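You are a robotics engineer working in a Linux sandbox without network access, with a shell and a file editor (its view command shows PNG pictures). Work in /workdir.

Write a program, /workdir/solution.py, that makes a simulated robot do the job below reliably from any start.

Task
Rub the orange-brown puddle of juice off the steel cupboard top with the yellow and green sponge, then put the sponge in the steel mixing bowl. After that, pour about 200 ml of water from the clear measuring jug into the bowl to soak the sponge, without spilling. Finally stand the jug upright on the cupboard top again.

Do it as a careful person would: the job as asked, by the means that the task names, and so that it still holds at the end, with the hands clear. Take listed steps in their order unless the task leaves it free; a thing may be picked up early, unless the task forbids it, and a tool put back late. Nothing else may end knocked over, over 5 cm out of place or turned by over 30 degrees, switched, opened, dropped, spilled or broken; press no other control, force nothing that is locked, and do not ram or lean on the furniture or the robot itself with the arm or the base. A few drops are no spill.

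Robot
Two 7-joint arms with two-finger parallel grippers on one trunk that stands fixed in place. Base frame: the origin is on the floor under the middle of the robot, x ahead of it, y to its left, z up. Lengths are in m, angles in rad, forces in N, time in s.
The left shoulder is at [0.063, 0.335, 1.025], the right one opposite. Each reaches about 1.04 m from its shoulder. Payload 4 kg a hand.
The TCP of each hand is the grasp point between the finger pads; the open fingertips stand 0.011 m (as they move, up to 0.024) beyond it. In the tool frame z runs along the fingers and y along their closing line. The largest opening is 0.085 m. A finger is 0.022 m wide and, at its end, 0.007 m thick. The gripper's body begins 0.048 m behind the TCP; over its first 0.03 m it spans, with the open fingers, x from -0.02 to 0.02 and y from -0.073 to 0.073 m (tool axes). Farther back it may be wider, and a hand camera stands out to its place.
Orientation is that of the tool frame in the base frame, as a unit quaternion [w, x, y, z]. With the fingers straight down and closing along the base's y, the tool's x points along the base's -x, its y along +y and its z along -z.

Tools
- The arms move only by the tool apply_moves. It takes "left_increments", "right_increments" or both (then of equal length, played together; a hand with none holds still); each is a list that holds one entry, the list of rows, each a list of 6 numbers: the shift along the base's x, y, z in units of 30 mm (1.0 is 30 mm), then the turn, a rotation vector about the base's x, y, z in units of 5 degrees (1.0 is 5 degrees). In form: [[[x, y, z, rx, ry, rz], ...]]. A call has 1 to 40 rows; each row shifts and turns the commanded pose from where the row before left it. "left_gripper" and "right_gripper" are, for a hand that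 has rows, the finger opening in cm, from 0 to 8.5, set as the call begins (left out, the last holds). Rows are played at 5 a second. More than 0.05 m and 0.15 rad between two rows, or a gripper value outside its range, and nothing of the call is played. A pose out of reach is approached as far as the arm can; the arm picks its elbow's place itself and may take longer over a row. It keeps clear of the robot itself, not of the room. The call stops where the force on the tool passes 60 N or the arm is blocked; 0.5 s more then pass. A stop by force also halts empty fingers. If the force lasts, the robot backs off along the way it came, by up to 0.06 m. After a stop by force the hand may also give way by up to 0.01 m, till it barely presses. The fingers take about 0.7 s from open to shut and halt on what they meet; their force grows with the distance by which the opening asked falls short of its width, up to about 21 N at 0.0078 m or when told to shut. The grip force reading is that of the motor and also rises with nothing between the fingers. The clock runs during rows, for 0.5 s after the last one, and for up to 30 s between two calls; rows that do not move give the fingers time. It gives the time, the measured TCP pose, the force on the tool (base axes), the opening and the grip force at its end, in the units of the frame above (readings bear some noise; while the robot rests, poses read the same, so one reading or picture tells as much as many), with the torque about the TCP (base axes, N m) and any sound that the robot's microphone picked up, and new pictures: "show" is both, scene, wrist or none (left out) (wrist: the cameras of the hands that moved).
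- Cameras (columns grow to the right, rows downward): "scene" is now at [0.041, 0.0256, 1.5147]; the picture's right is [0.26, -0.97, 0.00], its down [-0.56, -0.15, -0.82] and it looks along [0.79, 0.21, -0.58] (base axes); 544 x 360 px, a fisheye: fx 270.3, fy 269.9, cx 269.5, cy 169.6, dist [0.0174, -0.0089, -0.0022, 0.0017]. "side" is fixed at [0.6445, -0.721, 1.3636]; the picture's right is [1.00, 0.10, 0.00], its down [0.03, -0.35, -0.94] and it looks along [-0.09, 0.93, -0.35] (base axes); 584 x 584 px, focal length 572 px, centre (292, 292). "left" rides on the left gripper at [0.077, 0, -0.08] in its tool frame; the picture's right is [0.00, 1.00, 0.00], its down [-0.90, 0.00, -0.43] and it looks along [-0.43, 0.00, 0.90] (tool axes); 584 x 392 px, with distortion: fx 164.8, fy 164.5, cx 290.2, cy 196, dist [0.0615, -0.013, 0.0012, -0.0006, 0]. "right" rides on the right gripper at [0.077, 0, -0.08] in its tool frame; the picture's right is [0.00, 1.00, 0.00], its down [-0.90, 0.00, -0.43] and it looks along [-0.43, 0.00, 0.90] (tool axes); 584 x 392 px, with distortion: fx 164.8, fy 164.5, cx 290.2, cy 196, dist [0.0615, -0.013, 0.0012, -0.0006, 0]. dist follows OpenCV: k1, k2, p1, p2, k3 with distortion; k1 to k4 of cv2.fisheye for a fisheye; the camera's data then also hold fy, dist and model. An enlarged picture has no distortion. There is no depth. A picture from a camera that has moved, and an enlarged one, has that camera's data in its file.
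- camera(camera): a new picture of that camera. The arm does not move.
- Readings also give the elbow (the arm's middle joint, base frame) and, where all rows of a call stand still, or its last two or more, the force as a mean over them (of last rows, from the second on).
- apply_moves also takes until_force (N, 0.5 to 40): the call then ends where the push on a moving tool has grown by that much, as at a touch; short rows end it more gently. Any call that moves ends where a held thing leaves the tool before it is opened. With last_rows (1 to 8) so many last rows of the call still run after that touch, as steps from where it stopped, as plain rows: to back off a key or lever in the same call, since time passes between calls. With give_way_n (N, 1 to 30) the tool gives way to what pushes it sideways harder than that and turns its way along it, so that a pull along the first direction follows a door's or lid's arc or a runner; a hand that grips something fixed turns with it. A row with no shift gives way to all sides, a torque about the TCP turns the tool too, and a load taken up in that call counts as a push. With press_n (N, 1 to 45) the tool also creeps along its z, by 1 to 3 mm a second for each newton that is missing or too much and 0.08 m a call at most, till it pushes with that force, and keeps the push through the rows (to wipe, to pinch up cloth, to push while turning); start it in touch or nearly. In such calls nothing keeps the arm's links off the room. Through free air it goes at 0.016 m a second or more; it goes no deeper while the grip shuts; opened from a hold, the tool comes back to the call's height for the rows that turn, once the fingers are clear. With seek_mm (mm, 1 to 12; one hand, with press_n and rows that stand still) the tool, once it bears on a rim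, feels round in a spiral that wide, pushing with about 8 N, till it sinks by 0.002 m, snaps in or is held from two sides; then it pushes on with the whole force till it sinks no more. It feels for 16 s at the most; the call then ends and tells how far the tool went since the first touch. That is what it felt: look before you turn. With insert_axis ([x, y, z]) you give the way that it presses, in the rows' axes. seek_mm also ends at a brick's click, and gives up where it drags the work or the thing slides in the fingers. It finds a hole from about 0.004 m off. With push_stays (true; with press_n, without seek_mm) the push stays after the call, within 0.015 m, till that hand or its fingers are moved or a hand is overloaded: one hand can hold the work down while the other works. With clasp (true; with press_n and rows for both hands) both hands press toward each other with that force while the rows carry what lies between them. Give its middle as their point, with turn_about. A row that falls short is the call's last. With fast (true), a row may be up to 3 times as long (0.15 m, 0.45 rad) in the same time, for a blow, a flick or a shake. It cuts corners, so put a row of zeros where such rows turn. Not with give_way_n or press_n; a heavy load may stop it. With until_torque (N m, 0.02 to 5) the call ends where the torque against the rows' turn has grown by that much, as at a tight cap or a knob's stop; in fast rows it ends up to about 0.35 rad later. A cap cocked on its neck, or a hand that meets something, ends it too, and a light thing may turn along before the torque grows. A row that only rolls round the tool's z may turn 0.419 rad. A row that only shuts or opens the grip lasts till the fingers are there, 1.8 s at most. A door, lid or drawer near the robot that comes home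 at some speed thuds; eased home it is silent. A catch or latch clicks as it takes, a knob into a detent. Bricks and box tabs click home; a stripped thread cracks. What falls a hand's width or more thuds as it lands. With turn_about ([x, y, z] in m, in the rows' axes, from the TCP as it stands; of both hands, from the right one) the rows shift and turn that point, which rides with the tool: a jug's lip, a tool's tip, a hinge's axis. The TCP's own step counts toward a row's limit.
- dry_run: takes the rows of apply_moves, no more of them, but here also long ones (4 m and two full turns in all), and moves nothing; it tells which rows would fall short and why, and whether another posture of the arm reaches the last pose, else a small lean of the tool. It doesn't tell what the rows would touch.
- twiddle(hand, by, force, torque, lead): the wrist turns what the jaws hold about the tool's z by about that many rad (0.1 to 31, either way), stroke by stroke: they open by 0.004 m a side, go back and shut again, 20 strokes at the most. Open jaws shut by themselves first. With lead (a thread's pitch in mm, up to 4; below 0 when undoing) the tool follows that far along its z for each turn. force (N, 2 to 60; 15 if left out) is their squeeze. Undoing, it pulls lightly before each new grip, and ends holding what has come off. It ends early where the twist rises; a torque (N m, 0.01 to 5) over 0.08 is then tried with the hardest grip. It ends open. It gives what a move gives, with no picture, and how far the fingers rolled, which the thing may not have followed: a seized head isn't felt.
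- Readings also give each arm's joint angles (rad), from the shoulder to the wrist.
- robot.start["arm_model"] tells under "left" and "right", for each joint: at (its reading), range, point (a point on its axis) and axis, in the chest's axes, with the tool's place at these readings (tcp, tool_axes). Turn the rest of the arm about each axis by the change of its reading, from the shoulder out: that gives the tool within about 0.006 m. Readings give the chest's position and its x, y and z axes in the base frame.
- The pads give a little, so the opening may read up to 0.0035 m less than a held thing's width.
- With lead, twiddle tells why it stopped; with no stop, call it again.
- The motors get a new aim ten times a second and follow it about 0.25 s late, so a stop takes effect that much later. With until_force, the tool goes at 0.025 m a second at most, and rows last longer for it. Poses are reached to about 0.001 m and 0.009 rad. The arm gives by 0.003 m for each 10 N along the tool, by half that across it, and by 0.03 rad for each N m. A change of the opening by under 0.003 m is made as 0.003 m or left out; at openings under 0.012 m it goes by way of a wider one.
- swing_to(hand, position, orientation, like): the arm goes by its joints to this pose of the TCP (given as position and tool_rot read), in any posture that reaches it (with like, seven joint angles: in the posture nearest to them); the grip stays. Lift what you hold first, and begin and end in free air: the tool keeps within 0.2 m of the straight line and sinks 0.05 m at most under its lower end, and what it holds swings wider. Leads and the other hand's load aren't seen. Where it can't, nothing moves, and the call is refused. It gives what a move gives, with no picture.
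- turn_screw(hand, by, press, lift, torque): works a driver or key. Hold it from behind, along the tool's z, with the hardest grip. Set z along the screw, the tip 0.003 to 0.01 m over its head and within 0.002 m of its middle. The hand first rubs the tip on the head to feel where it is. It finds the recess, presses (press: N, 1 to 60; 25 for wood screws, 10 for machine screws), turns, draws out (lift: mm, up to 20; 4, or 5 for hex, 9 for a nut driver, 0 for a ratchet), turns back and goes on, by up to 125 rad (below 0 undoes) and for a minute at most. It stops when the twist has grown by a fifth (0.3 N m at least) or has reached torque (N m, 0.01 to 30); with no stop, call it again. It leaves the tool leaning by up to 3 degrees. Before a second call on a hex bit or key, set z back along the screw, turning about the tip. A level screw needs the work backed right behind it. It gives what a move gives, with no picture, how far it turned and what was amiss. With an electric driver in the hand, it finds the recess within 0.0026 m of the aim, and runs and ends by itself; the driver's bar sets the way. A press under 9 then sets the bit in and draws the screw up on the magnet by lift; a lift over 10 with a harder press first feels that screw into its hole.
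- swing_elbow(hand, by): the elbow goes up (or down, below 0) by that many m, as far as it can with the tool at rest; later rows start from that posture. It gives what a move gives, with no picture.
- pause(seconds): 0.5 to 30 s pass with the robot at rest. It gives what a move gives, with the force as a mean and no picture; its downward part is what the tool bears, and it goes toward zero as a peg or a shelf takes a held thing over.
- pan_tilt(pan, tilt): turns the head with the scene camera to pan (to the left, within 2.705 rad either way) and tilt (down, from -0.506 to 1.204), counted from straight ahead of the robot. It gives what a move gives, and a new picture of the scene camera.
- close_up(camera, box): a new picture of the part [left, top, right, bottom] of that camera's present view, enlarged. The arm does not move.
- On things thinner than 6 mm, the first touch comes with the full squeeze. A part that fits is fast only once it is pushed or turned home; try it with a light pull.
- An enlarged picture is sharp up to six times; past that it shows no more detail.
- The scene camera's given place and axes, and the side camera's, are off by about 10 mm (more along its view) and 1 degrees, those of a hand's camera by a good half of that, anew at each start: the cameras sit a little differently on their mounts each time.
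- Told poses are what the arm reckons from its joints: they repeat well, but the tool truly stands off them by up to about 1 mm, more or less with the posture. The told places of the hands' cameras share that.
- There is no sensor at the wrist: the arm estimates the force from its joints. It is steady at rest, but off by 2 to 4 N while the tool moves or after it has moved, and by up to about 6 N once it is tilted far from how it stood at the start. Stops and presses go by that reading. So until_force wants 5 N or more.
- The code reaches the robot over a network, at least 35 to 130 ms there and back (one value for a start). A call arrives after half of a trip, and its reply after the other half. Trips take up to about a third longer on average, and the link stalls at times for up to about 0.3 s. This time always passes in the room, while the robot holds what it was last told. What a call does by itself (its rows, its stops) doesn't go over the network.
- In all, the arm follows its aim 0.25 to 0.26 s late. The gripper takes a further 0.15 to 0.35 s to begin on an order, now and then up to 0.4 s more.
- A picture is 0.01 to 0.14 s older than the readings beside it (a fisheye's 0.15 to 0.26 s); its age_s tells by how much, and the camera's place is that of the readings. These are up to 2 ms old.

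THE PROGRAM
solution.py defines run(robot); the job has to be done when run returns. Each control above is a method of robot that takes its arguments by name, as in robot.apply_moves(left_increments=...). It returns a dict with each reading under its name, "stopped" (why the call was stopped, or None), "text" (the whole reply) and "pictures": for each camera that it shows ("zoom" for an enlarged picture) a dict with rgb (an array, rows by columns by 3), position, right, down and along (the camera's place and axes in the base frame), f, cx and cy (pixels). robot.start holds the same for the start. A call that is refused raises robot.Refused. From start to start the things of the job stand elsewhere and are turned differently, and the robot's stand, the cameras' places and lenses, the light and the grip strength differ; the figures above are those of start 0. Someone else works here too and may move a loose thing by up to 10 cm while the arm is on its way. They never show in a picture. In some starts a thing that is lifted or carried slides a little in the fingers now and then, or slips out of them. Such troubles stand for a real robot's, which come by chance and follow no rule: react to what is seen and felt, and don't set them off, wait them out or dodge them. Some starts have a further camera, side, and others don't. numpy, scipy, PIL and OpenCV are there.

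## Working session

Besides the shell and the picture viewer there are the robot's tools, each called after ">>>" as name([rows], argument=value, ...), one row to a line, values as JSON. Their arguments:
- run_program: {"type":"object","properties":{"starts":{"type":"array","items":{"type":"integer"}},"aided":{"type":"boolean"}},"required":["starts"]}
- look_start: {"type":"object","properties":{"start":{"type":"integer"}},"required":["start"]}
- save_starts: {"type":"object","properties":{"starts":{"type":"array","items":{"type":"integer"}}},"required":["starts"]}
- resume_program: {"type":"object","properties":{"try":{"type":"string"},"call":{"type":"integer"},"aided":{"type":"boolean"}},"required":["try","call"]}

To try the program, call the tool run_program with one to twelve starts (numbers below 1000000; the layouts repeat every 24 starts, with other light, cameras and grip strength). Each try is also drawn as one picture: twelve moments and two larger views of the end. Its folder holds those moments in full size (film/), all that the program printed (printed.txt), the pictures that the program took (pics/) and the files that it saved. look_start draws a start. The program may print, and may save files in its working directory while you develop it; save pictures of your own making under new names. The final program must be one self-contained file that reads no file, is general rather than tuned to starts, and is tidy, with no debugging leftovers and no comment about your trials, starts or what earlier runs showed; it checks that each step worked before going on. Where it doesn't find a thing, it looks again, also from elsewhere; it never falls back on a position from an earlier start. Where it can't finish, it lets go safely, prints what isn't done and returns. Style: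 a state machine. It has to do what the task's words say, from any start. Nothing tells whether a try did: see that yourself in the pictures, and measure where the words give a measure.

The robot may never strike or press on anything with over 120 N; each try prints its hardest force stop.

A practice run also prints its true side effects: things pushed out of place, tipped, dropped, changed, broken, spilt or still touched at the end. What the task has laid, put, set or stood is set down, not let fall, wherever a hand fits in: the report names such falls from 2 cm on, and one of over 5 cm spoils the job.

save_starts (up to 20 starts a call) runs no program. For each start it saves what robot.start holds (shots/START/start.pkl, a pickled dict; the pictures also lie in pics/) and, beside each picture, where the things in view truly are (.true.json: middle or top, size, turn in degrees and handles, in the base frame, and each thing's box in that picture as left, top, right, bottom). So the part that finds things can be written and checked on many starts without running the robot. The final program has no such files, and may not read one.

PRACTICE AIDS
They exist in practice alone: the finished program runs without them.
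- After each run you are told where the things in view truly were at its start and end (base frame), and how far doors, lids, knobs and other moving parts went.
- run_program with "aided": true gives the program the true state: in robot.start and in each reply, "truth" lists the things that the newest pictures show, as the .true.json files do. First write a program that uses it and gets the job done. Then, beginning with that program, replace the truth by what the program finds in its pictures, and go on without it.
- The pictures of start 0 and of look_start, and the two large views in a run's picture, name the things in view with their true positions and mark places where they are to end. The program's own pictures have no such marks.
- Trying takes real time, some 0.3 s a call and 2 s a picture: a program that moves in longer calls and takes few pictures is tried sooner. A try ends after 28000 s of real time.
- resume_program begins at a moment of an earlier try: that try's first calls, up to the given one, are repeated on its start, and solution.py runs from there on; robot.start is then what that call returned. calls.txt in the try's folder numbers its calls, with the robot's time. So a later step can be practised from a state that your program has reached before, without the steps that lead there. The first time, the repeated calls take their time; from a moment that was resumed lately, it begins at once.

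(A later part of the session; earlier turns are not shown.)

```bash
cd /workdir && cat src/c_planning.py; cat build.py dev.py
```

```text
# ------------------------------------------------------------------ the arms' shape and motion

JOINT_COMFORT = np.array([1.0, 0.5, 1.5, 0.6, 1.0, 0.3, 1.0])      # liked distance from the joints' ends
ARM_KG = np.array([2.0, 2.0, 1.0])          # the arm's own mass, taken to sit at the elbow, the wrist and the tool
SHOULDER_EASY, SHOULDER_MOST = 32.0, 34.0   # in N m; with more the shoulder's motor stalls


@functools.lru_cache(maxsize=64)
def hand_spheres(opening):
    """Spheres (x, y, z, radius) that cover a hand and its wrist, in the tool frame."""
    half, tip = opening / 2, 0.024 - 0.013 * (opening / 0.085) ** 2
    spheres = [(0, 0, -0.085, 0.038), (0, 0, -0.120, 0.045), (0, 0, -0.160, 0.047),
               (0, 0, -0.210, 0.047), (0, 0, -0.260, 0.047), (0, 0, -0.310, 0.055),
               (0.088, 0, -0.092, 0.024), (-0.046, 0, -0.084, 0.021), (-0.046, 0, -0.106, 0.021)]
    for side in (-1, 1):
        spheres += [(0.062, side * 0.025, -0.160, 0.026),
                    (0, side * (0.040 + 0.3 * half), tip - 0.072, 0.014),
                    (0, side * (0.052 + 0.2 * half), -0.073, 0.013),
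                    (0, side * (0.004 + 0.7 * half), -0.040, 0.017)]
        for x in (-0.006, 0.006):
            spheres += [(x, side * (half + 0.004), tip - 0.005, 0.005),
                        (x, side * (half + 0.005), tip - 0.018, 0.006),
                        (x, side * (half + 0.007), tip - 0.032, 0.007),
                        (x, side * (half + 0.024), tip - 0.051, 0.008)]
    return np.array(spheres, float)


class Arm:
    """One arm's kinematics. The methods work on many postures (rows of Q) at once."""

    def __init__(self, start, name):
        self.name, model = name, start["arm_model"][name]
        chest = Pose(start["chest position"], np.array(start["chest axes"], float).T)
        self.low, self.high = np.array(model["range"], float).T
        self._take(chest.apply(model["point"]), unit(model["axis"]) @ chest.R.T,
                   chest * Pose(model["tcp"], np.array(model["tool_axes"], float).T))
        p, R, points, axes = self.forward(-np.array([model["at"]], float))
        self._take(points[0], axes[0], Pose(p[0], R[0]))          # now counted from all joints at 0
        self.shoulder = at_height(self.points[0], self.points[1, 2])
        self.upper, self.fore, self.hand = np.diff([*self.points[[1, 3, 5], 2], self.tool.p[2]])
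        self.sign = np.sign(self.axes[:, 1] + self.axes[:, 2])

    def _take(self, points, axes, tool):
        self.points, self.axes, self.tool = points, axes, Pose(tool.p, turn(turn_of(tool.R)))
        self._cross = np.cross(np.eye(3), axes[:, None, :])
        self._cross2 = self._cross @ self._cross

    def forward(self, Q):
        """Tool places and axes, and the joints' places and axes."""
        R, t = np.broadcast_to(np.eye(3), (len(Q), 3, 3)), np.zeros((len(Q), 3))
        points, axes = [], []
        for i, angle in enumerate(Q.T[:, :, None, None]):
            points.append(R @ self.points[i] + t)
            axes.append(R @ self.axes[i])
            R = R @ (np.eye(3) + np.sin(angle) * self._cross[i] + (1 - np.cos(angle)) * self._cross2[i])
            t = points[-1] - R @ self.points[i]
        return R @ self.tool.p + t, R @ self.tool.R, np.stack(points, 1), np.stack(axes, 1)

    def tool_at(self, q):
        p, R, _, _ = self.forward(np.array([q], float))
        return Pose(p[0], R[0])

    def follow(self, Q, p, R, rounds=3):
        """The postures nearest to Q that put the tool at p, R, and what is left of the error."""
        for i in range(rounds + 1):
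            now_p, now_R, points, axes = self.forward(Q)
            error = np.hstack([p - now_p, 0.3 * turn_of(R @ now_R.transpose(0, 2, 1))])
            if i < rounds:
                Jt = np.concatenate([np.cross(axes, now_p[:, None] - points), 0.3 * axes], 2)
                step = (Jt @ np.linalg.solve(Jt.transpose(0, 2, 1) @ Jt + 2e-4 * np.eye(6), error[..., None]))[..., 0]
                step *= np.minimum(1, 0.4 / np.maximum(np.abs(step).max(1, keepdims=True), 1e-9))
                Q = np.clip(Q + step, self.low, self.high)
        return Q, np.linalg.norm(error, axis=1)

    def elbow_up(self, p, R, flip):
        """Postures for tool poses with the elbow on top; flip picks the wrist's other solution."""
        wrist = p - self.hand * R[:, :, 2] - self.shoulder
        a, b = self.upper, self.fore
        d = np.clip(np.linalg.norm(wrist, axis=1), 0.15, a + b - 0.002)
        q4 = np.pi - np.arccos((a * a + b * b - d * d) / (2 * a * b))
        q2 = np.arccos(unit(wrist)[:, 2]) - np.arccos((a * a + d * d - b * b) / (2 * a * d))
        forearm = Rotation.from_euler("ZY", np.column_stack([bearing(wrist), q2 + q4])).as_matrix()
        M = forearm.transpose(0, 2, 1) @ R @ self.tool.R.T
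        q5 = wrap(np.arctan2(M[:, 1, 2], M[:, 0, 2]) + np.pi * flip)
        q6 = np.arccos(np.clip(M[:, 2, 2], -1, 1)) * (1 - 2 * flip)
        q7 = wrap(np.arctan2(M[:, 2, 1], -M[:, 2, 0]) + np.pi * flip)
        Q = np.column_stack([bearing(wrist), q2, 0 * q2, q4, q5, q6, q7]) * self.sign
        return np.clip(Q, self.low, self.high)

    def in_reach(self, pose):
        """The pose, drawn level toward the shoulder if the arm would have to be straight for it."""
        wrist = pose.back(self.hand).p - self.shoulder
        most = np.sqrt(max((self.upper + self.fore - 0.012) ** 2 - wrist[2] ** 2, 0))
        return pose.shifted(-max(np.hypot(*wrist[:2]) - most, 0) * unit(wrist * [1, 1, 0]))

    def swivel(self, Q):
        """How far the elbow is swung out sideways: 0 on top, 1 level with the arm."""
        return np.abs(self.forward(Q)[3][:, 3, 2])

    def shoulder_torque(self, Q, load, kg):
        """What the second joint bears, with a load of that mass at those places."""
        p, _, points, axes = self.forward(Q)
        levers = np.stack([points[:, 3], points[:, 5], p, load], 1) - points[:, [1]]
        return 9.81 * np.abs((np.cross(levers, UP) * axes[:, [1]]).sum(-1) @ np.append(ARM_KG, kg))

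    def spheres(self, Q, carried, count=4):
        """Centres and radii of spheres that cover the links and `carried` (tool frame)."""
        p, R, points, _ = self.forward(Q)
        share = np.linspace(0, 1, count, endpoint=False)[None, :, None]
        links = [points[:, [i]] * (1 - share) + points[:, [i + 2]] * share for i in (1, 3)]
        centres = np.concatenate([carried[:, :3] @ R.transpose(0, 2, 1) + p[:, None], *links], 1)
        return centres, np.concatenate([carried[:, 3], np.full(2 * count, 0.055)])


def distance_to_line(r, z, line):
    """Distance of points (r, z) from a polyline."""
    best = np.inf
    for (r0, z0), (dr, dz) in zip(line[:-1], np.diff(line, axis=0)):
        share = np.clip(((r - r0) * dr + (z - z0) * dz) / (dr * dr + dz * dz), 0, 1)
        best = np.minimum(best, np.hypot(r - r0 - share * dr, z - z0 - share * dz))
    return best


def distance_to_post(points, place, radius, top):
    side = np.hypot(points[..., 0] - place[0], points[..., 1] - place[1]) - radius
    above = points[..., 2] - top
    return np.hypot(np.maximum(side, 0), np.maximum(above, 0)) + np.minimum(np.maximum(side, above), 0)


class World:
    """What is known to stand where."""

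    def __init__(self):
        self.top = None         # pose: the middle of the top's front edge, x toward the wall
        self.bowl = None        # place
        self.jug = None         # pose
        self.posts = []         # other tall things: place, radius, top
        self.bare = []          # places where a thing can be put down

    def clearance(self, centres, radii, ignore=()):
        """For each set of spheres, its least distance from everything not ignored."""
        gaps = [distance_to_post(centres, (0, 0), 0.07, 1.6)]
        gaps += [distance_to_post(centres, *post) for post in self.posts]
        if "top" not in ignore:
            gaps.append(centres[..., 2] - TOP_Z + 0.01)
        if self.top is not None:
            local = (centres - self.top.p) @ self.top.R
            gaps += [TOP_DEPTH + 0.02 - local[..., 0], TOP_LENGTH / 2 + 0.05 + local[..., 1]]     # the corner's walls
        if self.bowl is not None and "bowl" not in ignore:
            r = np.linalg.norm(centres[..., :2] - self.bowl[:2], axis=-1)
            wall = BOWL_WALL[3:] if "bowl floor" in ignore else BOWL_WALL
            gaps.append(distance_to_line(r, centres[..., 2] - TOP_Z, wall))
        if self.jug is not None and "jug" not in ignore:
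            local = (centres - self.jug.p) @ self.jug.R
            body = np.polyval(JUG_OUTSIDE, np.clip(local[..., 2], 0, JUG_H)) + 0.001
            gaps += [distance_to_post(local, (0, 0), body, JUG_H), distance_to_post(local, (-0.085, 0), 0.018, JUG_H),
                     np.linalg.norm(local - (JUG_LIP - [0.015, 0, 0.012]), axis=-1) - 0.02]      # handle and spout
        return (np.minimum.reduce(gaps) - radii).min(-1)


class Leg:
    """A straight piece of a route: where it ends and what the hand is like on it."""

    def __init__(self, pose, opening, load=None, ignore=(), steps=3, kg=0.0):
        self.pose, self.opening, self.load, self.ignore, self.steps, self.kg = pose, opening, load, ignore, steps, kg

    def spheres(self):
        hand = hand_spheres(self.opening)
        return hand if self.load is None else np.vstack([hand, self.load])


class Plan:
    """A route that an arm can follow from the posture q: where each leg ends, and how awkward it all is."""

    def __init__(self, hand, postures, poses, cost, **facts):
        self.hand, self.poses, self.cost = hand, poses, cost
        self.q, self.postures, self.end = postures[0], postures[1:], postures[-1]
        self.__dict__.update(facts)


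def rate_routes(arm, world, options, q=None):
    """Plans for those options that the arm can follow, the best first.

    An option is (legs, cost, facts); all have legs of like kinds. With q, the routes begin
    at that posture, else at their first leg's pose in whichever posture suits them.
    """
    if not options:
        return []
    places = np.array([[leg.pose.p for leg in legs] for legs, _, _ in options])
    axes = np.array([[leg.pose.R for leg in legs] for legs, _, _ in options])
    wrists = np.linalg.norm(places - arm.hand * axes[..., 2] - arm.shoulder, axis=-1)
    which = np.flatnonzero(wrists.max(1) < arm.upper + arm.fore - 0.004)
    if not len(which):
        return []
    if q is None:
        flip, which = np.repeat([0, 1], len(which)), np.tile(which, 2)
        p, R = places[which, 0], axes[which, 0]
        Q, _ = arm.follow(arm.elbow_up(p, R, flip), p, R, 6)
    else:
        Q = np.tile(q, (len(which), 1))
        p, R, _, _ = arm.forward(Q)
    postures, cost = Q[:, None], np.zeros((5, len(which)))       # the worst for joints, elbow, clearance, speed and torque
    for i, kind in enumerate(options[0][0]):
        loads = np.array([options[k][0][i].spheres() for k in which])
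        shift = places[which, i] - p
        spin = turn_of(axes[which, i] @ R.transpose(0, 2, 1))
        good = np.ones(len(which), bool)
        for share in np.linspace(0, 1, kind.steps + 1)[1:]:
            now_p, now_R, before = p + share * shift, turn(share * spin) @ R, Q
            Q, error = arm.follow(Q, now_p, now_R)
            centres, radii = arm.spheres(Q, loads[0])
            centres[:, :loads.shape[1]] = loads[..., :3] @ now_R.transpose(0, 2, 1) + now_p[:, None]
            gap = world.clearance(centres, radii, kind.ignore)
            slack = np.minimum(Q - arm.low, arm.high - Q)
            hurry = np.abs(Q - before).max(1) / (0.1 + (np.linalg.norm(spin, axis=1)
                                                        + 4 * np.linalg.norm(shift, axis=1)) / kind.steps)
            torque = 0 * gap
            if kind.kg:
                torque = arm.shoulder_torque(Q, centres[:, loads.shape[1] - len(kind.load):loads.shape[1]].mean(1), kind.kg)
            good &= (error < 0.003) & (gap > 0.004) & (slack.min(1) > 0.02) & (torque < SHOULDER_MOST)
            cost = np.maximum(cost, [(np.maximum(1 - slack / JOINT_COMFORT, 0) ** 2).sum(1) * 3, 2 * arm.swivel(Q) ** 2,
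                                     np.maximum(1 - gap / 0.035, 0) ** 2 * 3, np.maximum(hurry - 1.2, 0),
                                     0.4 * np.maximum(torque - SHOULDER_EASY, 0)])
        p, R = places[which, i][good], axes[which, i][good]
        postures = np.concatenate([postures, Q[:, None]], 1)[good]
        which, Q, cost = which[good], Q[good], cost[:, good]
        if not len(which):
            return []
    plans = [Plan(arm.name, way, [leg.pose for leg in options[k][0]], c + options[k][1], **options[k][2])
             for k, way, c in zip(which, postures, cost.sum(0))]
    return sorted(plans, key=lambda plan: plan.cost)
"""build.py          -> final solution.py (NOTE lines stripped)
   build.py dev ...  -> with dev hooks and further files"""
import sys,glob,re
src=''.join(open(p).read() for p in sorted(glob.glob('/workdir/src/*.py')))
if sys.argv[1:2]==['dev']:
    src+=''.join(open(p).read() for p in ['/workdir/dev.py']+sys.argv[2:])
else:
    src=re.sub(r'(?m)^ *NOTE\(.*\n','',src)
compile(src,'solution.py','exec')
open('/workdir/solution.py','w').write(src)
print(len(src.splitlines()),'lines')


# ---- DEV HOOKS
import pickle as _pickle, time as _time, traceback as _tb
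np.set_printoptions(precision=3, suppress=True, linewidth=200)
_T, _S = {}, dict(n=0, body=None, log=None, views=[])
_call = Body.call
def _spy(self, control, **k):
    _S['body'] = self
    r = _call(self, control, **k); _S['n'] += 1
    for t in r.get('truth', []) or []:
        old = _T.get(t['name']); _T[t['name']] = t
        if old and 'centre' in t and np.linalg.norm(np.subtract(t['centre'], old['centre'])) > 0.012:
            _w('   truth: %s %s -> %s yaw %s' % (t['name'], old['centre'], t['centre'], t.get('yaw')))
    if control in ('apply_moves', 'swing_to'):
        h = k.get('hand') or ('left' if 'left_increments' in k else 'right')
        rows = k.get(h + '_increments')
        _w('   #%d %.1f %s %s n=%s %s p=%s w=%.4f F=%s q=%s %s' % (_S['n'], r['time_s'], control[:5], h[0], rows and len(rows[0]),
           {a: b for a, b in k.items() if a in ('until_force', 'press_n', h + '_gripper')} or '', np.array(r[h + '_position']), r[h + '_width'],
           np.array(r[h + '_contact_force']).round(0), np.array(r[h + '_joint angles']).round(2), r['stopped'] or ''))
        for line in r['text'].splitlines():
            if any(w in line for w in ('sound', 'short', 'thud', 'heard')): _w('      text: ' + line[:200])
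    job = _S.get('job')
    if job and job.held and r.get('pictures') and control != 'close_up':
        for t in r.get('truth', []) or []:
            if t['name'] == ('sponge' if job.held == 'sponge' else 'measuring jug'):
                tool = self.pose(job.hand).inverse()
                _w('inhand %s %s %s' % (job.held, _mm(tool.apply(t['centre'])), (_mm(tool.apply(t['handles'][0])), t['tilt']) if 'handles' in t else ''))
    for cam, p in (r.get('pictures') or {}).items():
        _w('   #%d picture %s %s' % (_S['n'], control, k.get('camera', '')))
        _S['views'].append(dict(n=_S['n'], camera=k.get('camera', 'scene'), pic=dict(p), truth=dict(_T), state=_S.get('state'), fix={c: f and (f.p, f.R) for c, f in self.camera_fix.items()},
                                now={a: b for a, b in self.now.items() if a not in ('pictures', 'text', 'truth')}))
    return r
Body.call = _spy
def _w(s):
    if _S['log'] is None: _S['log'] = open('log.txt', 'w')
    _S['log'].write(s + '\n'); _S['log'].flush()
def _mm(v): return (np.asarray(v) * 1000).round(1)
def NOTE(tag, *a):
    try:
        if tag == 'state':
            _S['state'] = a[0]; _S['job'] = a[1]; _w('== %s  t=%.0f call=%d' % (a[0], a[1].body.now['time_s'], _S['n']))
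        elif tag == 'sponge':
            cam, f, fit = a; s = 'sponge %s fit %.2f' % (cam, fit)
            if f:
                s += ' at %s yaw %.0f size %s' % (f.pose.p, f.pose.yaw / DEG, f.size)
                if 'sponge' in _T: s += ' err %s' % _mm((f.pose.p - _T['sponge']['centre'])[:2])
            _w(s)
        elif tag == 'bowl':
            cam, p, fit, seen = a; s = 'bowl %s %s fit %.2f seen %.2f' % (cam, p, fit, seen)
            if 'steel mixing bowl' in _T: s += ' err %s' % _mm((p - _T['steel mixing bowl']['centre'])[:2])
            _w(s)
        elif tag == 'jug':
            cam, j = a[:2]; s = 'jug %s %s yaw %.1f tilt %.1f fit %.2f level %.4f (%.0f ml) wfit %.2f' % (cam, j.pose.p, j.pose.yaw / DEG, j.pose.tilt / DEG, j.fit, j.level, water_volume(j.level), j.water_fit)
            if len(a) > 2: s += ' | moved %s %s' % (_mm(j.pose.p - a[2].p), (turn_of(a[2].R.T @ j.pose.R) / DEG).round(1))
            if 'measuring jug' in _T:
                t = _T['measuring jug']; s += ' | err handle %s centre %s yaw %.1f truetilt %s' % (_mm(j.pose.apply([-0.0945, 0, 0.08]) - t['handles'][0]), _mm(j.pose.apply([-0.0145, 0, 0.072]) - t['centre']), wrap(j.pose.yaw - np.pi - t['yaw'] * DEG) / DEG, t.get('tilt'))
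            _w(s)
        elif tag == 'gauge':
            _w('gauge %.0f ml wfit %.2f' % (a[0], a[1]))
        elif tag == 'top':
            s = 'top %s %.1f' % (a[0].p, a[0].yaw / DEG)
            if 'steel cupboard top' in _T: s += ' err %s' % _mm((a[0].apply([0.288, 0, 0]) - _T['steel cupboard top']['top'])[:2])
            _w(s)
        elif tag == 'peak':
            _w('peak told %.2f' % (a[0].last_tilt / DEG))
        else:
            _w(tag + ' ' + ' '.join(str(np.round(x, 3)) if isinstance(x, (float, np.ndarray)) else str(x) for x in a))
    except Exception:
        _w('NOTE failed ' + _tb.format_exc()[-300:])
PEAK = False
_run = run
def run(robot):
    for t in robot.start.get('truth', []) or []: _T[t['name']] = t
    try:
        _run(robot)
    except Exception:
        _w(_tb.format_exc()); print(_tb.format_exc()[-500:])
    finally:
        _pickle.dump(dict(views=_S['views'], start={k: v for k, v in robot.start.items() if k != 'pictures'}), open('views.pkl', 'wb'))
```

```bash
cd /workdir && cat src/a_geometry.py src/b_vision.py
```

```text
"""Wipe up the juice, put the sponge in the bowl, pour 200 ml on it, stand the jug down.

Parts: geometry and cameras, finding things, planning, driving the robot, the state machine.
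Lengths are in m and angles in rad, in the base frame; volumes are in ml.
"""
import collections
import functools
import itertools

import cv2
import numpy as np
from scipy import ndimage
from scipy.optimize import brentq, least_squares
from scipy.spatial.transform import Rotation

# ------------------------------------------------------------------ sizes of the things

TOP_Z = 0.90                                # the cupboard top
TOP_LENGTH, TOP_DEPTH, TOP_APRON = 1.59, 0.576, 0.03
SPONGE = np.array([0.090, 0.060, 0.032])
SPONGE_GREEN = 0.008                        # the green layer begins so far above the middle
BOWL_R, BOWL_H = 0.128, 0.125
BOWL_WALL = np.array([[0.0, 0.004], [0.045, 0.004], [0.075, 0.020], [0.100, 0.048],
                      [0.115, 0.085], [0.122, 0.122], [0.130, 0.125]])   # radius, height

# The jug's frame: origin under its axis, x toward the spout, z up.
JUG_H, JUG_RIM_R = 0.144, 0.060
JUG_OUTSIDE, JUG_INSIDE = (0.057, 0.0510), (0.0435, 0.0495)     # radius as a polynomial of the height
JUG_FLOOR = 0.005
JUG_LIP = np.array([0.072, 0.0, JUG_H])
SPOUT_HALF_ANGLE = 0.58
HANDLE_HALF_WIDTH, HANDLE_HALF_THICKNESS = 0.011, 0.0054
HANDLE_LINE = np.array([(-r, 0, 0.132) for r in np.linspace(0.063, 0.085, 6)] + [(-0.0924, 0, 0.126)]
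                       + [(-0.0922 - 0.0365 * z, 0, z) for z in np.linspace(0.118, 0.035, 20)])

# The edges of an open finger's pad that its hand's camera sees, in mm in the tool frame.
PAD_EDGES = [((11.4, 42.5, -26.9), (11.4, 42.5, 4)), ((11.4, 47.7, -26.9), (11.4, 47.7, 4)),
             ((-11.9, 42.5, -26.9), (-11.9, 42.5, 2)), ((-5, 42.5, 11.3), (5, 42.5, 11.3)),
             ((-10, 42.5, -25.5), (10, 42.5, -25.5)), ((11.4, 43.5, -26.9), (11.4, 46.7, -26.9)),
             ((9.4, 43.5, 9.5), (9.4, 46.7, 9.5))]

POUR_ML = 200.0
HEAD = np.array([0.0, 0.0, 1.53])           # the point that the head turns about
HANDS = ("left", "right")
UP = np.array([0.0, 0.0, 1.0])
DEG = np.pi / 180


# ------------------------------------------------------------------ geometry

def unit(v):
    v = np.asarray(v, float)
    return v / np.maximum(np.linalg.norm(v, axis=-1, keepdims=True), 1e-12)


def heading(angle):
    """Level unit vector(s) at this angle from the base's x."""
    angle = np.asarray(angle, float)
    return np.stack([np.cos(angle), np.sin(angle), np.zeros_like(angle)], -1)


def bearing(v):
    return np.arctan2(v[..., 1], v[..., 0])


def wrap(angle, period=2 * np.pi):
    return (angle + period / 2) % period - period / 2


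def turn(vector):
    """Rotation matrix of a rotation vector."""
    return Rotation.from_rotvec(np.asarray(vector, float)).as_matrix()


def turn_of(matrix):
    """Rotation vector of a rotation matrix."""
    return Rotation.from_matrix(matrix).as_rotvec()


def at_height(point, z):
    return np.array([point[0], point[1], z], float)


def level_distance(a, b):
    return float(np.hypot(a[0] - b[0], a[1] - b[1]))


def circle(radius, z, count):
    return heading(np.linspace(0, 2 * np.pi, count, endpoint=False)) * radius + UP * z


class Pose:
    """A place and its axes (as columns)."""

    def __init__(self, p, R=None):
        self.p = np.asarray(p, float)
        self.R = np.eye(3) if R is None else np.asarray(R, float)

    def __mul__(self, other):
        return Pose(self.R @ other.p + self.p, self.R @ other.R)

    def inverse(self):
        return Pose(-self.R.T @ self.p, self.R.T)

    def apply(self, points):
        return np.asarray(points, float) @ self.R.T + self.p

    def shifted(self, shift):
        return Pose(self.p + shift, self.R)

    def back(self, distance):
        """Drawn back along its own z."""
        return Pose(self.p - distance * self.R[:, 2], self.R)

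    def level_back(self, distance):
        """Drawn back like that, but kept at its height."""
        return Pose(at_height(self.back(distance).p, self.p[2]), self.R)

    def angle_to(self, other):
        return float(np.arccos(np.clip((np.sum(self.R * other.R) - 1) / 2, -1, 1)))

    def is_near(self, other, distance, angle):
        return np.linalg.norm(self.p - other.p) < distance and self.angle_to(other) < angle

    @property
    def yaw(self):
        return float(bearing(self.R[:, 0]))

    @property
    def tilt(self):
        return float(np.arccos(np.clip(self.R[2, 2], -1, 1)))


def standing(place, yaw):
    """The pose of a thing that stands upright on the top."""
    return Pose(at_height(place, TOP_Z), turn(UP * yaw))


def aim(azimuth, pitch):
    """Tool axes that point along azimuth and down by pitch, the camera on the upper side."""
    z = heading(azimuth) * np.cos(pitch) - UP * np.sin(pitch)
    x = heading(azimuth) * np.sin(pitch) + UP * np.cos(pitch)
    return np.column_stack([x, np.cross(z, x), z])


# ------------------------------------------------------------------ cameras

class View:
    """One picture with its camera. `fix` corrects the camera's told place, in its own axes."""

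    def __init__(self, picture, camera, fix=None):
        self.camera = camera
        self.rgb = np.ascontiguousarray(picture["rgb"], np.uint8)
        self.height, self.width = self.rgb.shape[:2]
        axes = np.column_stack([picture["right"], picture["down"], picture["along"]])
        self.told = Pose(picture["position"], turn(turn_of(axes)))
        self.pose = self.told if fix is None else self.told * fix
        self.f = np.array([picture["f"], picture.get("fy", picture["f"])], float)
        self.centre = np.array([picture["cx"], picture["cy"]], float)
        self.model = picture.get("model")
        self.dist = np.array(picture.get("dist", np.zeros(5)), float)
        self.hidden = np.zeros((self.height, self.width), bool)    # covered by the robot
        self.grey = cv2.cvtColor(self.rgb, cv2.COLOR_RGB2GRAY).astype(np.float32)
        self.pixels = np.dstack(np.meshgrid(np.arange(self.width), np.arange(self.height)))

    def _bend(self, x, y):
        k1, k2, p1, p2, k3 = self.dist
        r2 = np.minimum(x * x + y * y, 3.6)
        scale = 1 + r2 * (k1 + r2 * (k2 + r2 * k3))
        return scale, 2 * p1 * x * y + p2 * (r2 + 2 * x * x), p1 * (r2 + 2 * y * y) + 2 * p2 * x * y

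    def _fisheye_scale(self, angle):
        return 1 + sum(k * angle ** (2 * i + 2) for i, k in enumerate(self.dist))

    def project(self, points):
        """Pixels of points; far outside the picture for what the camera can't see."""
        q = (np.asarray(points, float) - self.pose.p) @ self.pose.R
        x, y, z = q[..., 0], q[..., 1], q[..., 2]
        if self.model == "fisheye":
            r = np.maximum(np.hypot(x, y), 1e-9)
            angle = np.arctan2(r, z)
            scale = angle * self._fisheye_scale(np.minimum(angle, 1.3)) / r
            x, y = x * scale, y * scale
        else:
            x, y = x / np.maximum(z, 1e-4), y / np.maximum(z, 1e-4)
            if self.model == "radial":
                scale, dx, dy = self._bend(x, y)
                x, y = x * scale + dx, y * scale + dy
        pixels = np.stack([x, y], -1) * self.f + self.centre
        return np.where((z > 0.005)[..., None], np.clip(pixels, -9000, 9000), -9000.0)

    def rays(self, pixels):
        u, v = np.moveaxis((np.asarray(pixels, float) - self.centre) / self.f, -1, 0)
        x, y, z = u, v, np.ones_like(u)
        if self.model == "fisheye":
            angle = bent = np.maximum(np.hypot(u, v), 1e-9)
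            for _ in range(6):
                angle = bent / self._fisheye_scale(angle)
            x, y, z = u * np.sin(angle) / bent, v * np.sin(angle) / bent, np.cos(angle)
        elif self.model == "radial":
            for _ in range(10):
                scale, dx, dy = self._bend(x, y)
                x, y = (u - dx) / scale, (v - dy) / scale
        return unit(np.stack([x, y, z], -1) @ self.pose.R.T)

    def on_level(self, pixels, z):
        """Where the pixels' rays meet the level plane at z."""
        rays = self.rays(pixels)
        return self.pose.p + rays * ((z - self.pose.p[2]) / np.minimum(rays[..., 2], -1e-3))[..., None]

    def sample(self, image, pixels):
        """Values of an image of this view's size at any array of pixels."""
        flat = pixels.reshape(-1, 2).astype(np.float32)
        grid = np.resize(flat, (-(-len(flat) // 1024), 1024, 2))
        values = cv2.remap(image, grid, None, cv2.INTER_LINEAR, borderMode=cv2.BORDER_REPLICATE)
        return values.reshape((-1,) + image.shape[2:])[:len(flat)].reshape(pixels.shape[:-1] + image.shape[2:])

    def sees(self, pixels):
        """Which pixels lie in the picture and are not covered by the robot."""
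        u, v = np.moveaxis(np.rint(pixels).astype(int), -1, 0)
        inside = (u >= 2) & (u < self.width - 2) & (v >= 2) & (v < self.height - 2)
        return inside & ~self.hidden[np.clip(v, 0, self.height - 1), np.clip(u, 0, self.width - 1)]

    def pixel_size(self, point):
        """The length that a pixel covers at that point."""
        return float(np.linalg.norm(np.asarray(point) - self.pose.p) / self.f[0])

    def hide(self, centres, radii):
        """Marks the pixels whose rays meet one of these spheres."""
        v, u = np.mgrid[0:self.height:4, 0:self.width:4]
        rays = self.rays(np.stack([u + 1.5, v + 1.5], -1))
        offsets = centres - self.pose.p
        reach = np.sqrt(np.maximum((offsets ** 2).sum(1) - radii ** 2, 1e-6))
        met = (rays @ offsets.T > reach).any(-1)
        self.hidden |= np.kron(met, np.ones((4, 4), bool))[:self.height, :self.width]


# ------------------------------------------------------------------ finding things

BOWL_RIM = circle(BOWL_R - 0.004, BOWL_H - 0.006, 72)


def climb(score, best, spread, rounds=12, count=100):
    """Evolution strategy: the values near `best` that score highest, and their score."""
    rng = np.random.default_rng(0)
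    mean, cover = np.asarray(best, float), np.diag(np.square(spread))
    for _ in range(rounds):
        tries = np.vstack([best, rng.multivariate_normal(mean, cover, count, method="eigh")])
        scores = score(tries)
        elite = tries[np.argsort(-scores)[:count // 7]]
        cover = 0.3 * cover + 0.7 * (elite - mean).T @ (elite - mean) / len(elite)
        best, mean = elite[0], elite.mean(0)
    return best, float(scores.max())


def best_of(score, tries):
    scores = np.concatenate([score(tries[i:i + 1000]) for i in range(0, len(tries), 1000)])
    return tries[scores.argmax()]


def grid(*axes):
    return np.stack(np.meshgrid(*axes, indexing="ij"), -1).reshape(-1, len(axes))


def around(middle, reach, step):
    return middle + np.arange(-round(reach / step), round(reach / step) + 1) * step


def on_top(top, points, margin=0.0):
    local = top.inverse().apply(points)
    return (np.abs(local[..., 0] - TOP_DEPTH / 2) < TOP_DEPTH / 2 + margin) \
        & (np.abs(local[..., 1]) < TOP_LENGTH / 2 + margin)


def places_on_top(top, step):
    return top.apply(grid(np.arange(0, TOP_DEPTH, step), around(0, TOP_LENGTH / 2, step), [0]))


def tints(view, top):
    """Two pictures: how much redder than green, and greener than blue, than the steel it is."""
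    logs = np.log(cv2.GaussianBlur(view.rgb.astype(np.float32), (0, 0), 0.7) + 4)
    ratios = logs[..., :2] - logs[..., 1:]
    steel = (view.grey > 60) & ~view.hidden
    flat = steel & on_top(top, view.on_level(view.pixels, TOP_Z), -0.02)
    ratios -= np.median(ratios[flat if flat.sum() > 2000 else steel], axis=0)
    ratios[view.hidden | (view.grey < 25)] = 0
    return ratios[..., 0], ratios[..., 1]


def blobs(mask, least):
    """The connected parts of a mask with at least so many pixels, the largest first."""
    labels, _ = ndimage.label(mask)
    sizes = np.bincount(labels.ravel())[1:]
    return [labels == i + 1 for i in np.argsort(-sizes) if sizes[i] >= least]


class Lines:
    """How clearly an edge or a thin line runs through each place of a view, and which way."""

    def __init__(self, view, blur, faintest=2.0):
        self.view = view
        smooth = cv2.GaussianBlur(np.log(view.grey + 10), (0, 0), min(blur, 1.0))
        gx, gy = cv2.Scharr(smooth, -1, 1, 0), cv2.Scharr(smooth, -1, 0, 1)
        power = gx * gx + gy * gy
        grain = np.median(power[~view.hidden & (view.grey > 25)])
        field = np.dstack([gy * gy - gx * gx, -2 * gx * gy]) / (power + faintest ** 2 * grain)[..., None]
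        self.field = cv2.GaussianBlur(field.astype(np.float32), (0, 0), blur)

    def support(self, points, tangents):
        """For each point of a curve: 1 on a clear line along it, 0 on none or where unseen."""
        pixels = self.view.project(points)
        dx, dy = np.moveaxis(unit(self.view.project(points + 0.0005 * tangents) - pixels), -1, 0)
        field = self.view.sample(self.field, pixels)
        return (field[..., 0] * (dx * dx - dy * dy) + field[..., 1] * 2 * dx * dy) * self.view.sees(pixels)


def find_top(view):
    """The top's pose, by the step from bright steel to the dark cupboard under its front edge."""
    bright = cv2.GaussianBlur(np.log(view.grey + 10), (0, 0), 1.0)

    def step(points, toward):
        inner, outer = view.project(points + 0.02 * toward), view.project(points - 0.02 * toward)
        seen = view.sees(inner) & view.sees(outer) & (view.sample(view.grey, outer) > 12)
        return np.clip(view.sample(bright, inner) - view.sample(bright, outer), -0.5, 0.5) * seen

    def front(tries):
        inward = heading(tries[:, :1])
        along = np.cross(UP, inward) * np.linspace(-0.7, 0.7, 60)[:, None]
        return step(inward * tries[:, 1:, None] + along + UP * (TOP_Z - TOP_APRON), inward).mean(1)

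    rough = best_of(front, grid(around(0, np.pi, 2 * DEG), np.arange(0.25, 0.9, 0.015)))
    (angle, distance), contrast = climb(front, rough, [1 * DEG, 0.01], 6)
    if contrast < 0.15:
        return None
    edge = standing(heading(angle) * distance, angle)
    shifts = around(0, 0.3, 0.005)
    ends = edge.apply(grid(np.linspace(0.02, 0.3, 15), shifts + TOP_LENGTH / 2, [0]))
    return edge.shifted(edge.R[:, 1] * shifts[step(ends, -edge.R[:, 1]).reshape(15, -1).sum(0).argmax()])


def sponge_in_bowl(view, top, bowl):
    pixels = view.project(bowl + grid(around(0, 0.06, 0.002), around(0, 0.06, 0.002), [0.035]))
    covered = (view.sample(sponge_colours(view, top).astype(np.float32), pixels) > 0.5) & view.sees(pixels)
    NOTE('inbowl', view.camera, covered.sum() * 0.002 ** 2 / (SPONGE[0] * SPONGE[1]))
    return covered.sum() * 0.002 ** 2 > 0.4 * SPONGE[0] * SPONGE[1]


def find_juice(view, top, faintest=0.11):
    """The orange-brown patches on the top, the largest first, each as places 2 mm apart."""
    red, yellow = tints(view, top)
    orange = ((red + yellow > faintest) & (yellow > 0.5 * red) & (yellow < 2.3 * red)).astype(np.float32)
    places = places_on_top(top, 0.002).reshape(len(np.arange(0, TOP_DEPTH, 0.002)), -1, 3)
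    pixels = view.project(places)
    return [places[patch] for patch in blobs((view.sample(orange, pixels) > 0.5) & view.sees(pixels), 4)]


def find_puddle(view, top):
    """The largest patch of juice that is wholly in view and clear of the things along the wall, or None."""
    for patch in find_juice(view, top):
        middle = patch.mean(0)
        if len(patch) > 300 and top.inverse().apply(middle)[0] < TOP_DEPTH - 0.15 \
                and view.sees(view.project(middle + 1.25 * (patch - middle))).all():
            return patch
    return None


class Sponge:
    """Where the sponge lies: its middle, the way of its long side, its length, width and height."""

    def __init__(self, pose, size):
        self.pose, self.size = pose, size


def sponge_colours(view, top):
    """1 where the view is green, 2 where it is yellow."""
    red, yellow = tints(view, top)
    return 1 * ((red < -0.12) & (yellow > 0.07)) + 2 * ((yellow > 0.26) & (red >= -0.12) & (red < 0.4 * yellow))


def find_sponge(view, top):
    """Fits a green and yellow block, lying on any of its sides, to the colours in the view."""
    colours = sponge_colours(view, top)
    places = view.on_level(view.pixels, TOP_Z + 0.02)
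    best, found = 0.5, None
    for blob in blobs(ndimage.binary_closing((colours > 0) & on_top(top, places, 0.05), iterations=2), 40)[:5]:
        middle = np.median(places[blob], axis=0)
        near = np.flatnonzero((np.linalg.norm(places - middle, axis=-1) < 0.13) & ~view.hidden)
        near = near[np.random.default_rng(0).permutation(len(near))[:3000]]
        rays, seen = view.rays(view.pixels.reshape(-1, 2)[near]), colours.ravel()[near]
        for lying in ([0, 0, 0], [np.pi, 0, 0], [np.pi / 2, 0, 0], [0, np.pi / 2, 0]):
            size = np.abs(turn(lying)) @ SPONGE

            def agreement(tries):
                axes = turn(tries[:, 2:] * UP) @ turn(lying)
                eye = (view.pose.p - np.insert(tries[:, :2], 2, TOP_Z + size[2] / 2, 1))[:, None] @ axes
                ways = (rays @ axes).astype(np.float32) + 1e-9
                to_middle, across = -eye.astype(np.float32) / ways, SPONGE.astype(np.float32) / 2 / np.abs(ways)
                enter, leave = (to_middle - across).max(-1), (to_middle + across).min(-1)
                drawn = (enter < leave) * np.where(eye[..., 2] + enter * ways[..., 2] > SPONGE_GREEN, 1, 2)
                both = (drawn > 0) & (seen > 0)
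                return (both.sum(1) + (both & (drawn == seen)).sum(1)) / 2 / ((drawn > 0) | (seen > 0)).sum(1)

            rough = best_of(agreement, grid(middle[:1], middle[1:2], around(0, np.pi, 15 * DEG)))
            (x, y, yaw), fit = climb(agreement, rough, [0.008, 0.008, 10 * DEG], 8, 42)
            if fit > best:
                across = size[1] > size[0]
                best, found = fit, Sponge(standing([x, y], yaw + across * np.pi / 2), size[[1, 0, 2] if across else [0, 1, 2]])
            if best > 0.8:
                NOTE('sponge', view.camera, found, best)
                return found
    NOTE('sponge', view.camera, found, best)
    return found


def fit_rim(views, places):
    """Fits the ring of the bowl's rim to the views, near one of the places. Gives its place and its summed support."""
    def rim(width, least_blur):
        pixels = [view.pixel_size(view.on_level(view.centre, TOP_Z + BOWL_H)) for view in views]
        every = [Lines(view, max(width / pixel, least_blur), 4.0) for view, pixel in zip(views, pixels)]
        return lambda tries: sum(lines.support(np.insert(tries, 2, TOP_Z, 1)[:, None] + BOWL_RIM,
                                               np.cross(UP, BOWL_RIM)).mean(1) for lines in every)

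    place, support = climb(rim(0.003, 1.2), best_of(rim(0.005, 2.0), places[:, :2]), [0.004, 0.004], 6, 42)
    NOTE('bowl', '+'.join(v.camera for v in views), at_height(place, TOP_Z), support, len(places))
    return at_height(place, TOP_Z), support


def find_bowl(view, top):
    place, support = fit_rim([view], places_on_top(top, 0.006))
    seen = view.sees(view.project(place + BOWL_RIM)).mean()
    return place if support > 0.47 * max(seen, 0.75) else None


def find_bowl_again(views, thought):
    """The bowl's place, or None. Fainter signs will do where it was thought to be than elsewhere."""
    (here, for_here), (anywhere, for_anywhere) = (
        fit_rim(views, thought + grid(around(0, reach, 0.005), around(0, reach, 0.005), [0])) for reach in (0.005, 0.13))
    if for_here > max(0.75 * for_anywhere, 0.22):
        return here
    return anywhere if for_anywhere > 0.45 else None


def find_posts(view, top):
    """The coloured things that stand along the wall, each as a place, a radius and its top's height."""
    rays = view.rays(view.pixels)
    reach = (TOP_DEPTH - 0.1 - top.inverse().apply(view.pose.p)[0]) / np.maximum(rays @ top.R[:, 0], 0.05)
    points = view.pose.p + rays * reach[..., None]
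    high = (points[..., 2] > TOP_Z + 0.04) & (points[..., 2] < TOP_Z + 0.4) & on_top(top, points)
    coloured = ndimage.binary_closing(high & (np.hypot(*tints(view, top)) > 0.12), iterations=2)
    return [(points[blob].mean(0), 0.07, points[blob][:, 2].max() + 0.01) for blob in blobs(coloured, 15)]


def find_bare(view, top):
    """Places with nothing but steel to be seen for a hand's width around."""
    places = places_on_top(top, 0.03)
    pixels = view.project(places[:, None] + np.vstack([circle(r, 0, 16) for r in (0.02, 0.045, 0.07)]))
    plain = (view.sample(np.hypot(*tints(view, top)), pixels) < 0.1) & view.sees(pixels)
    return places[plain.all(1) & on_top(top, places, -0.08)]
```

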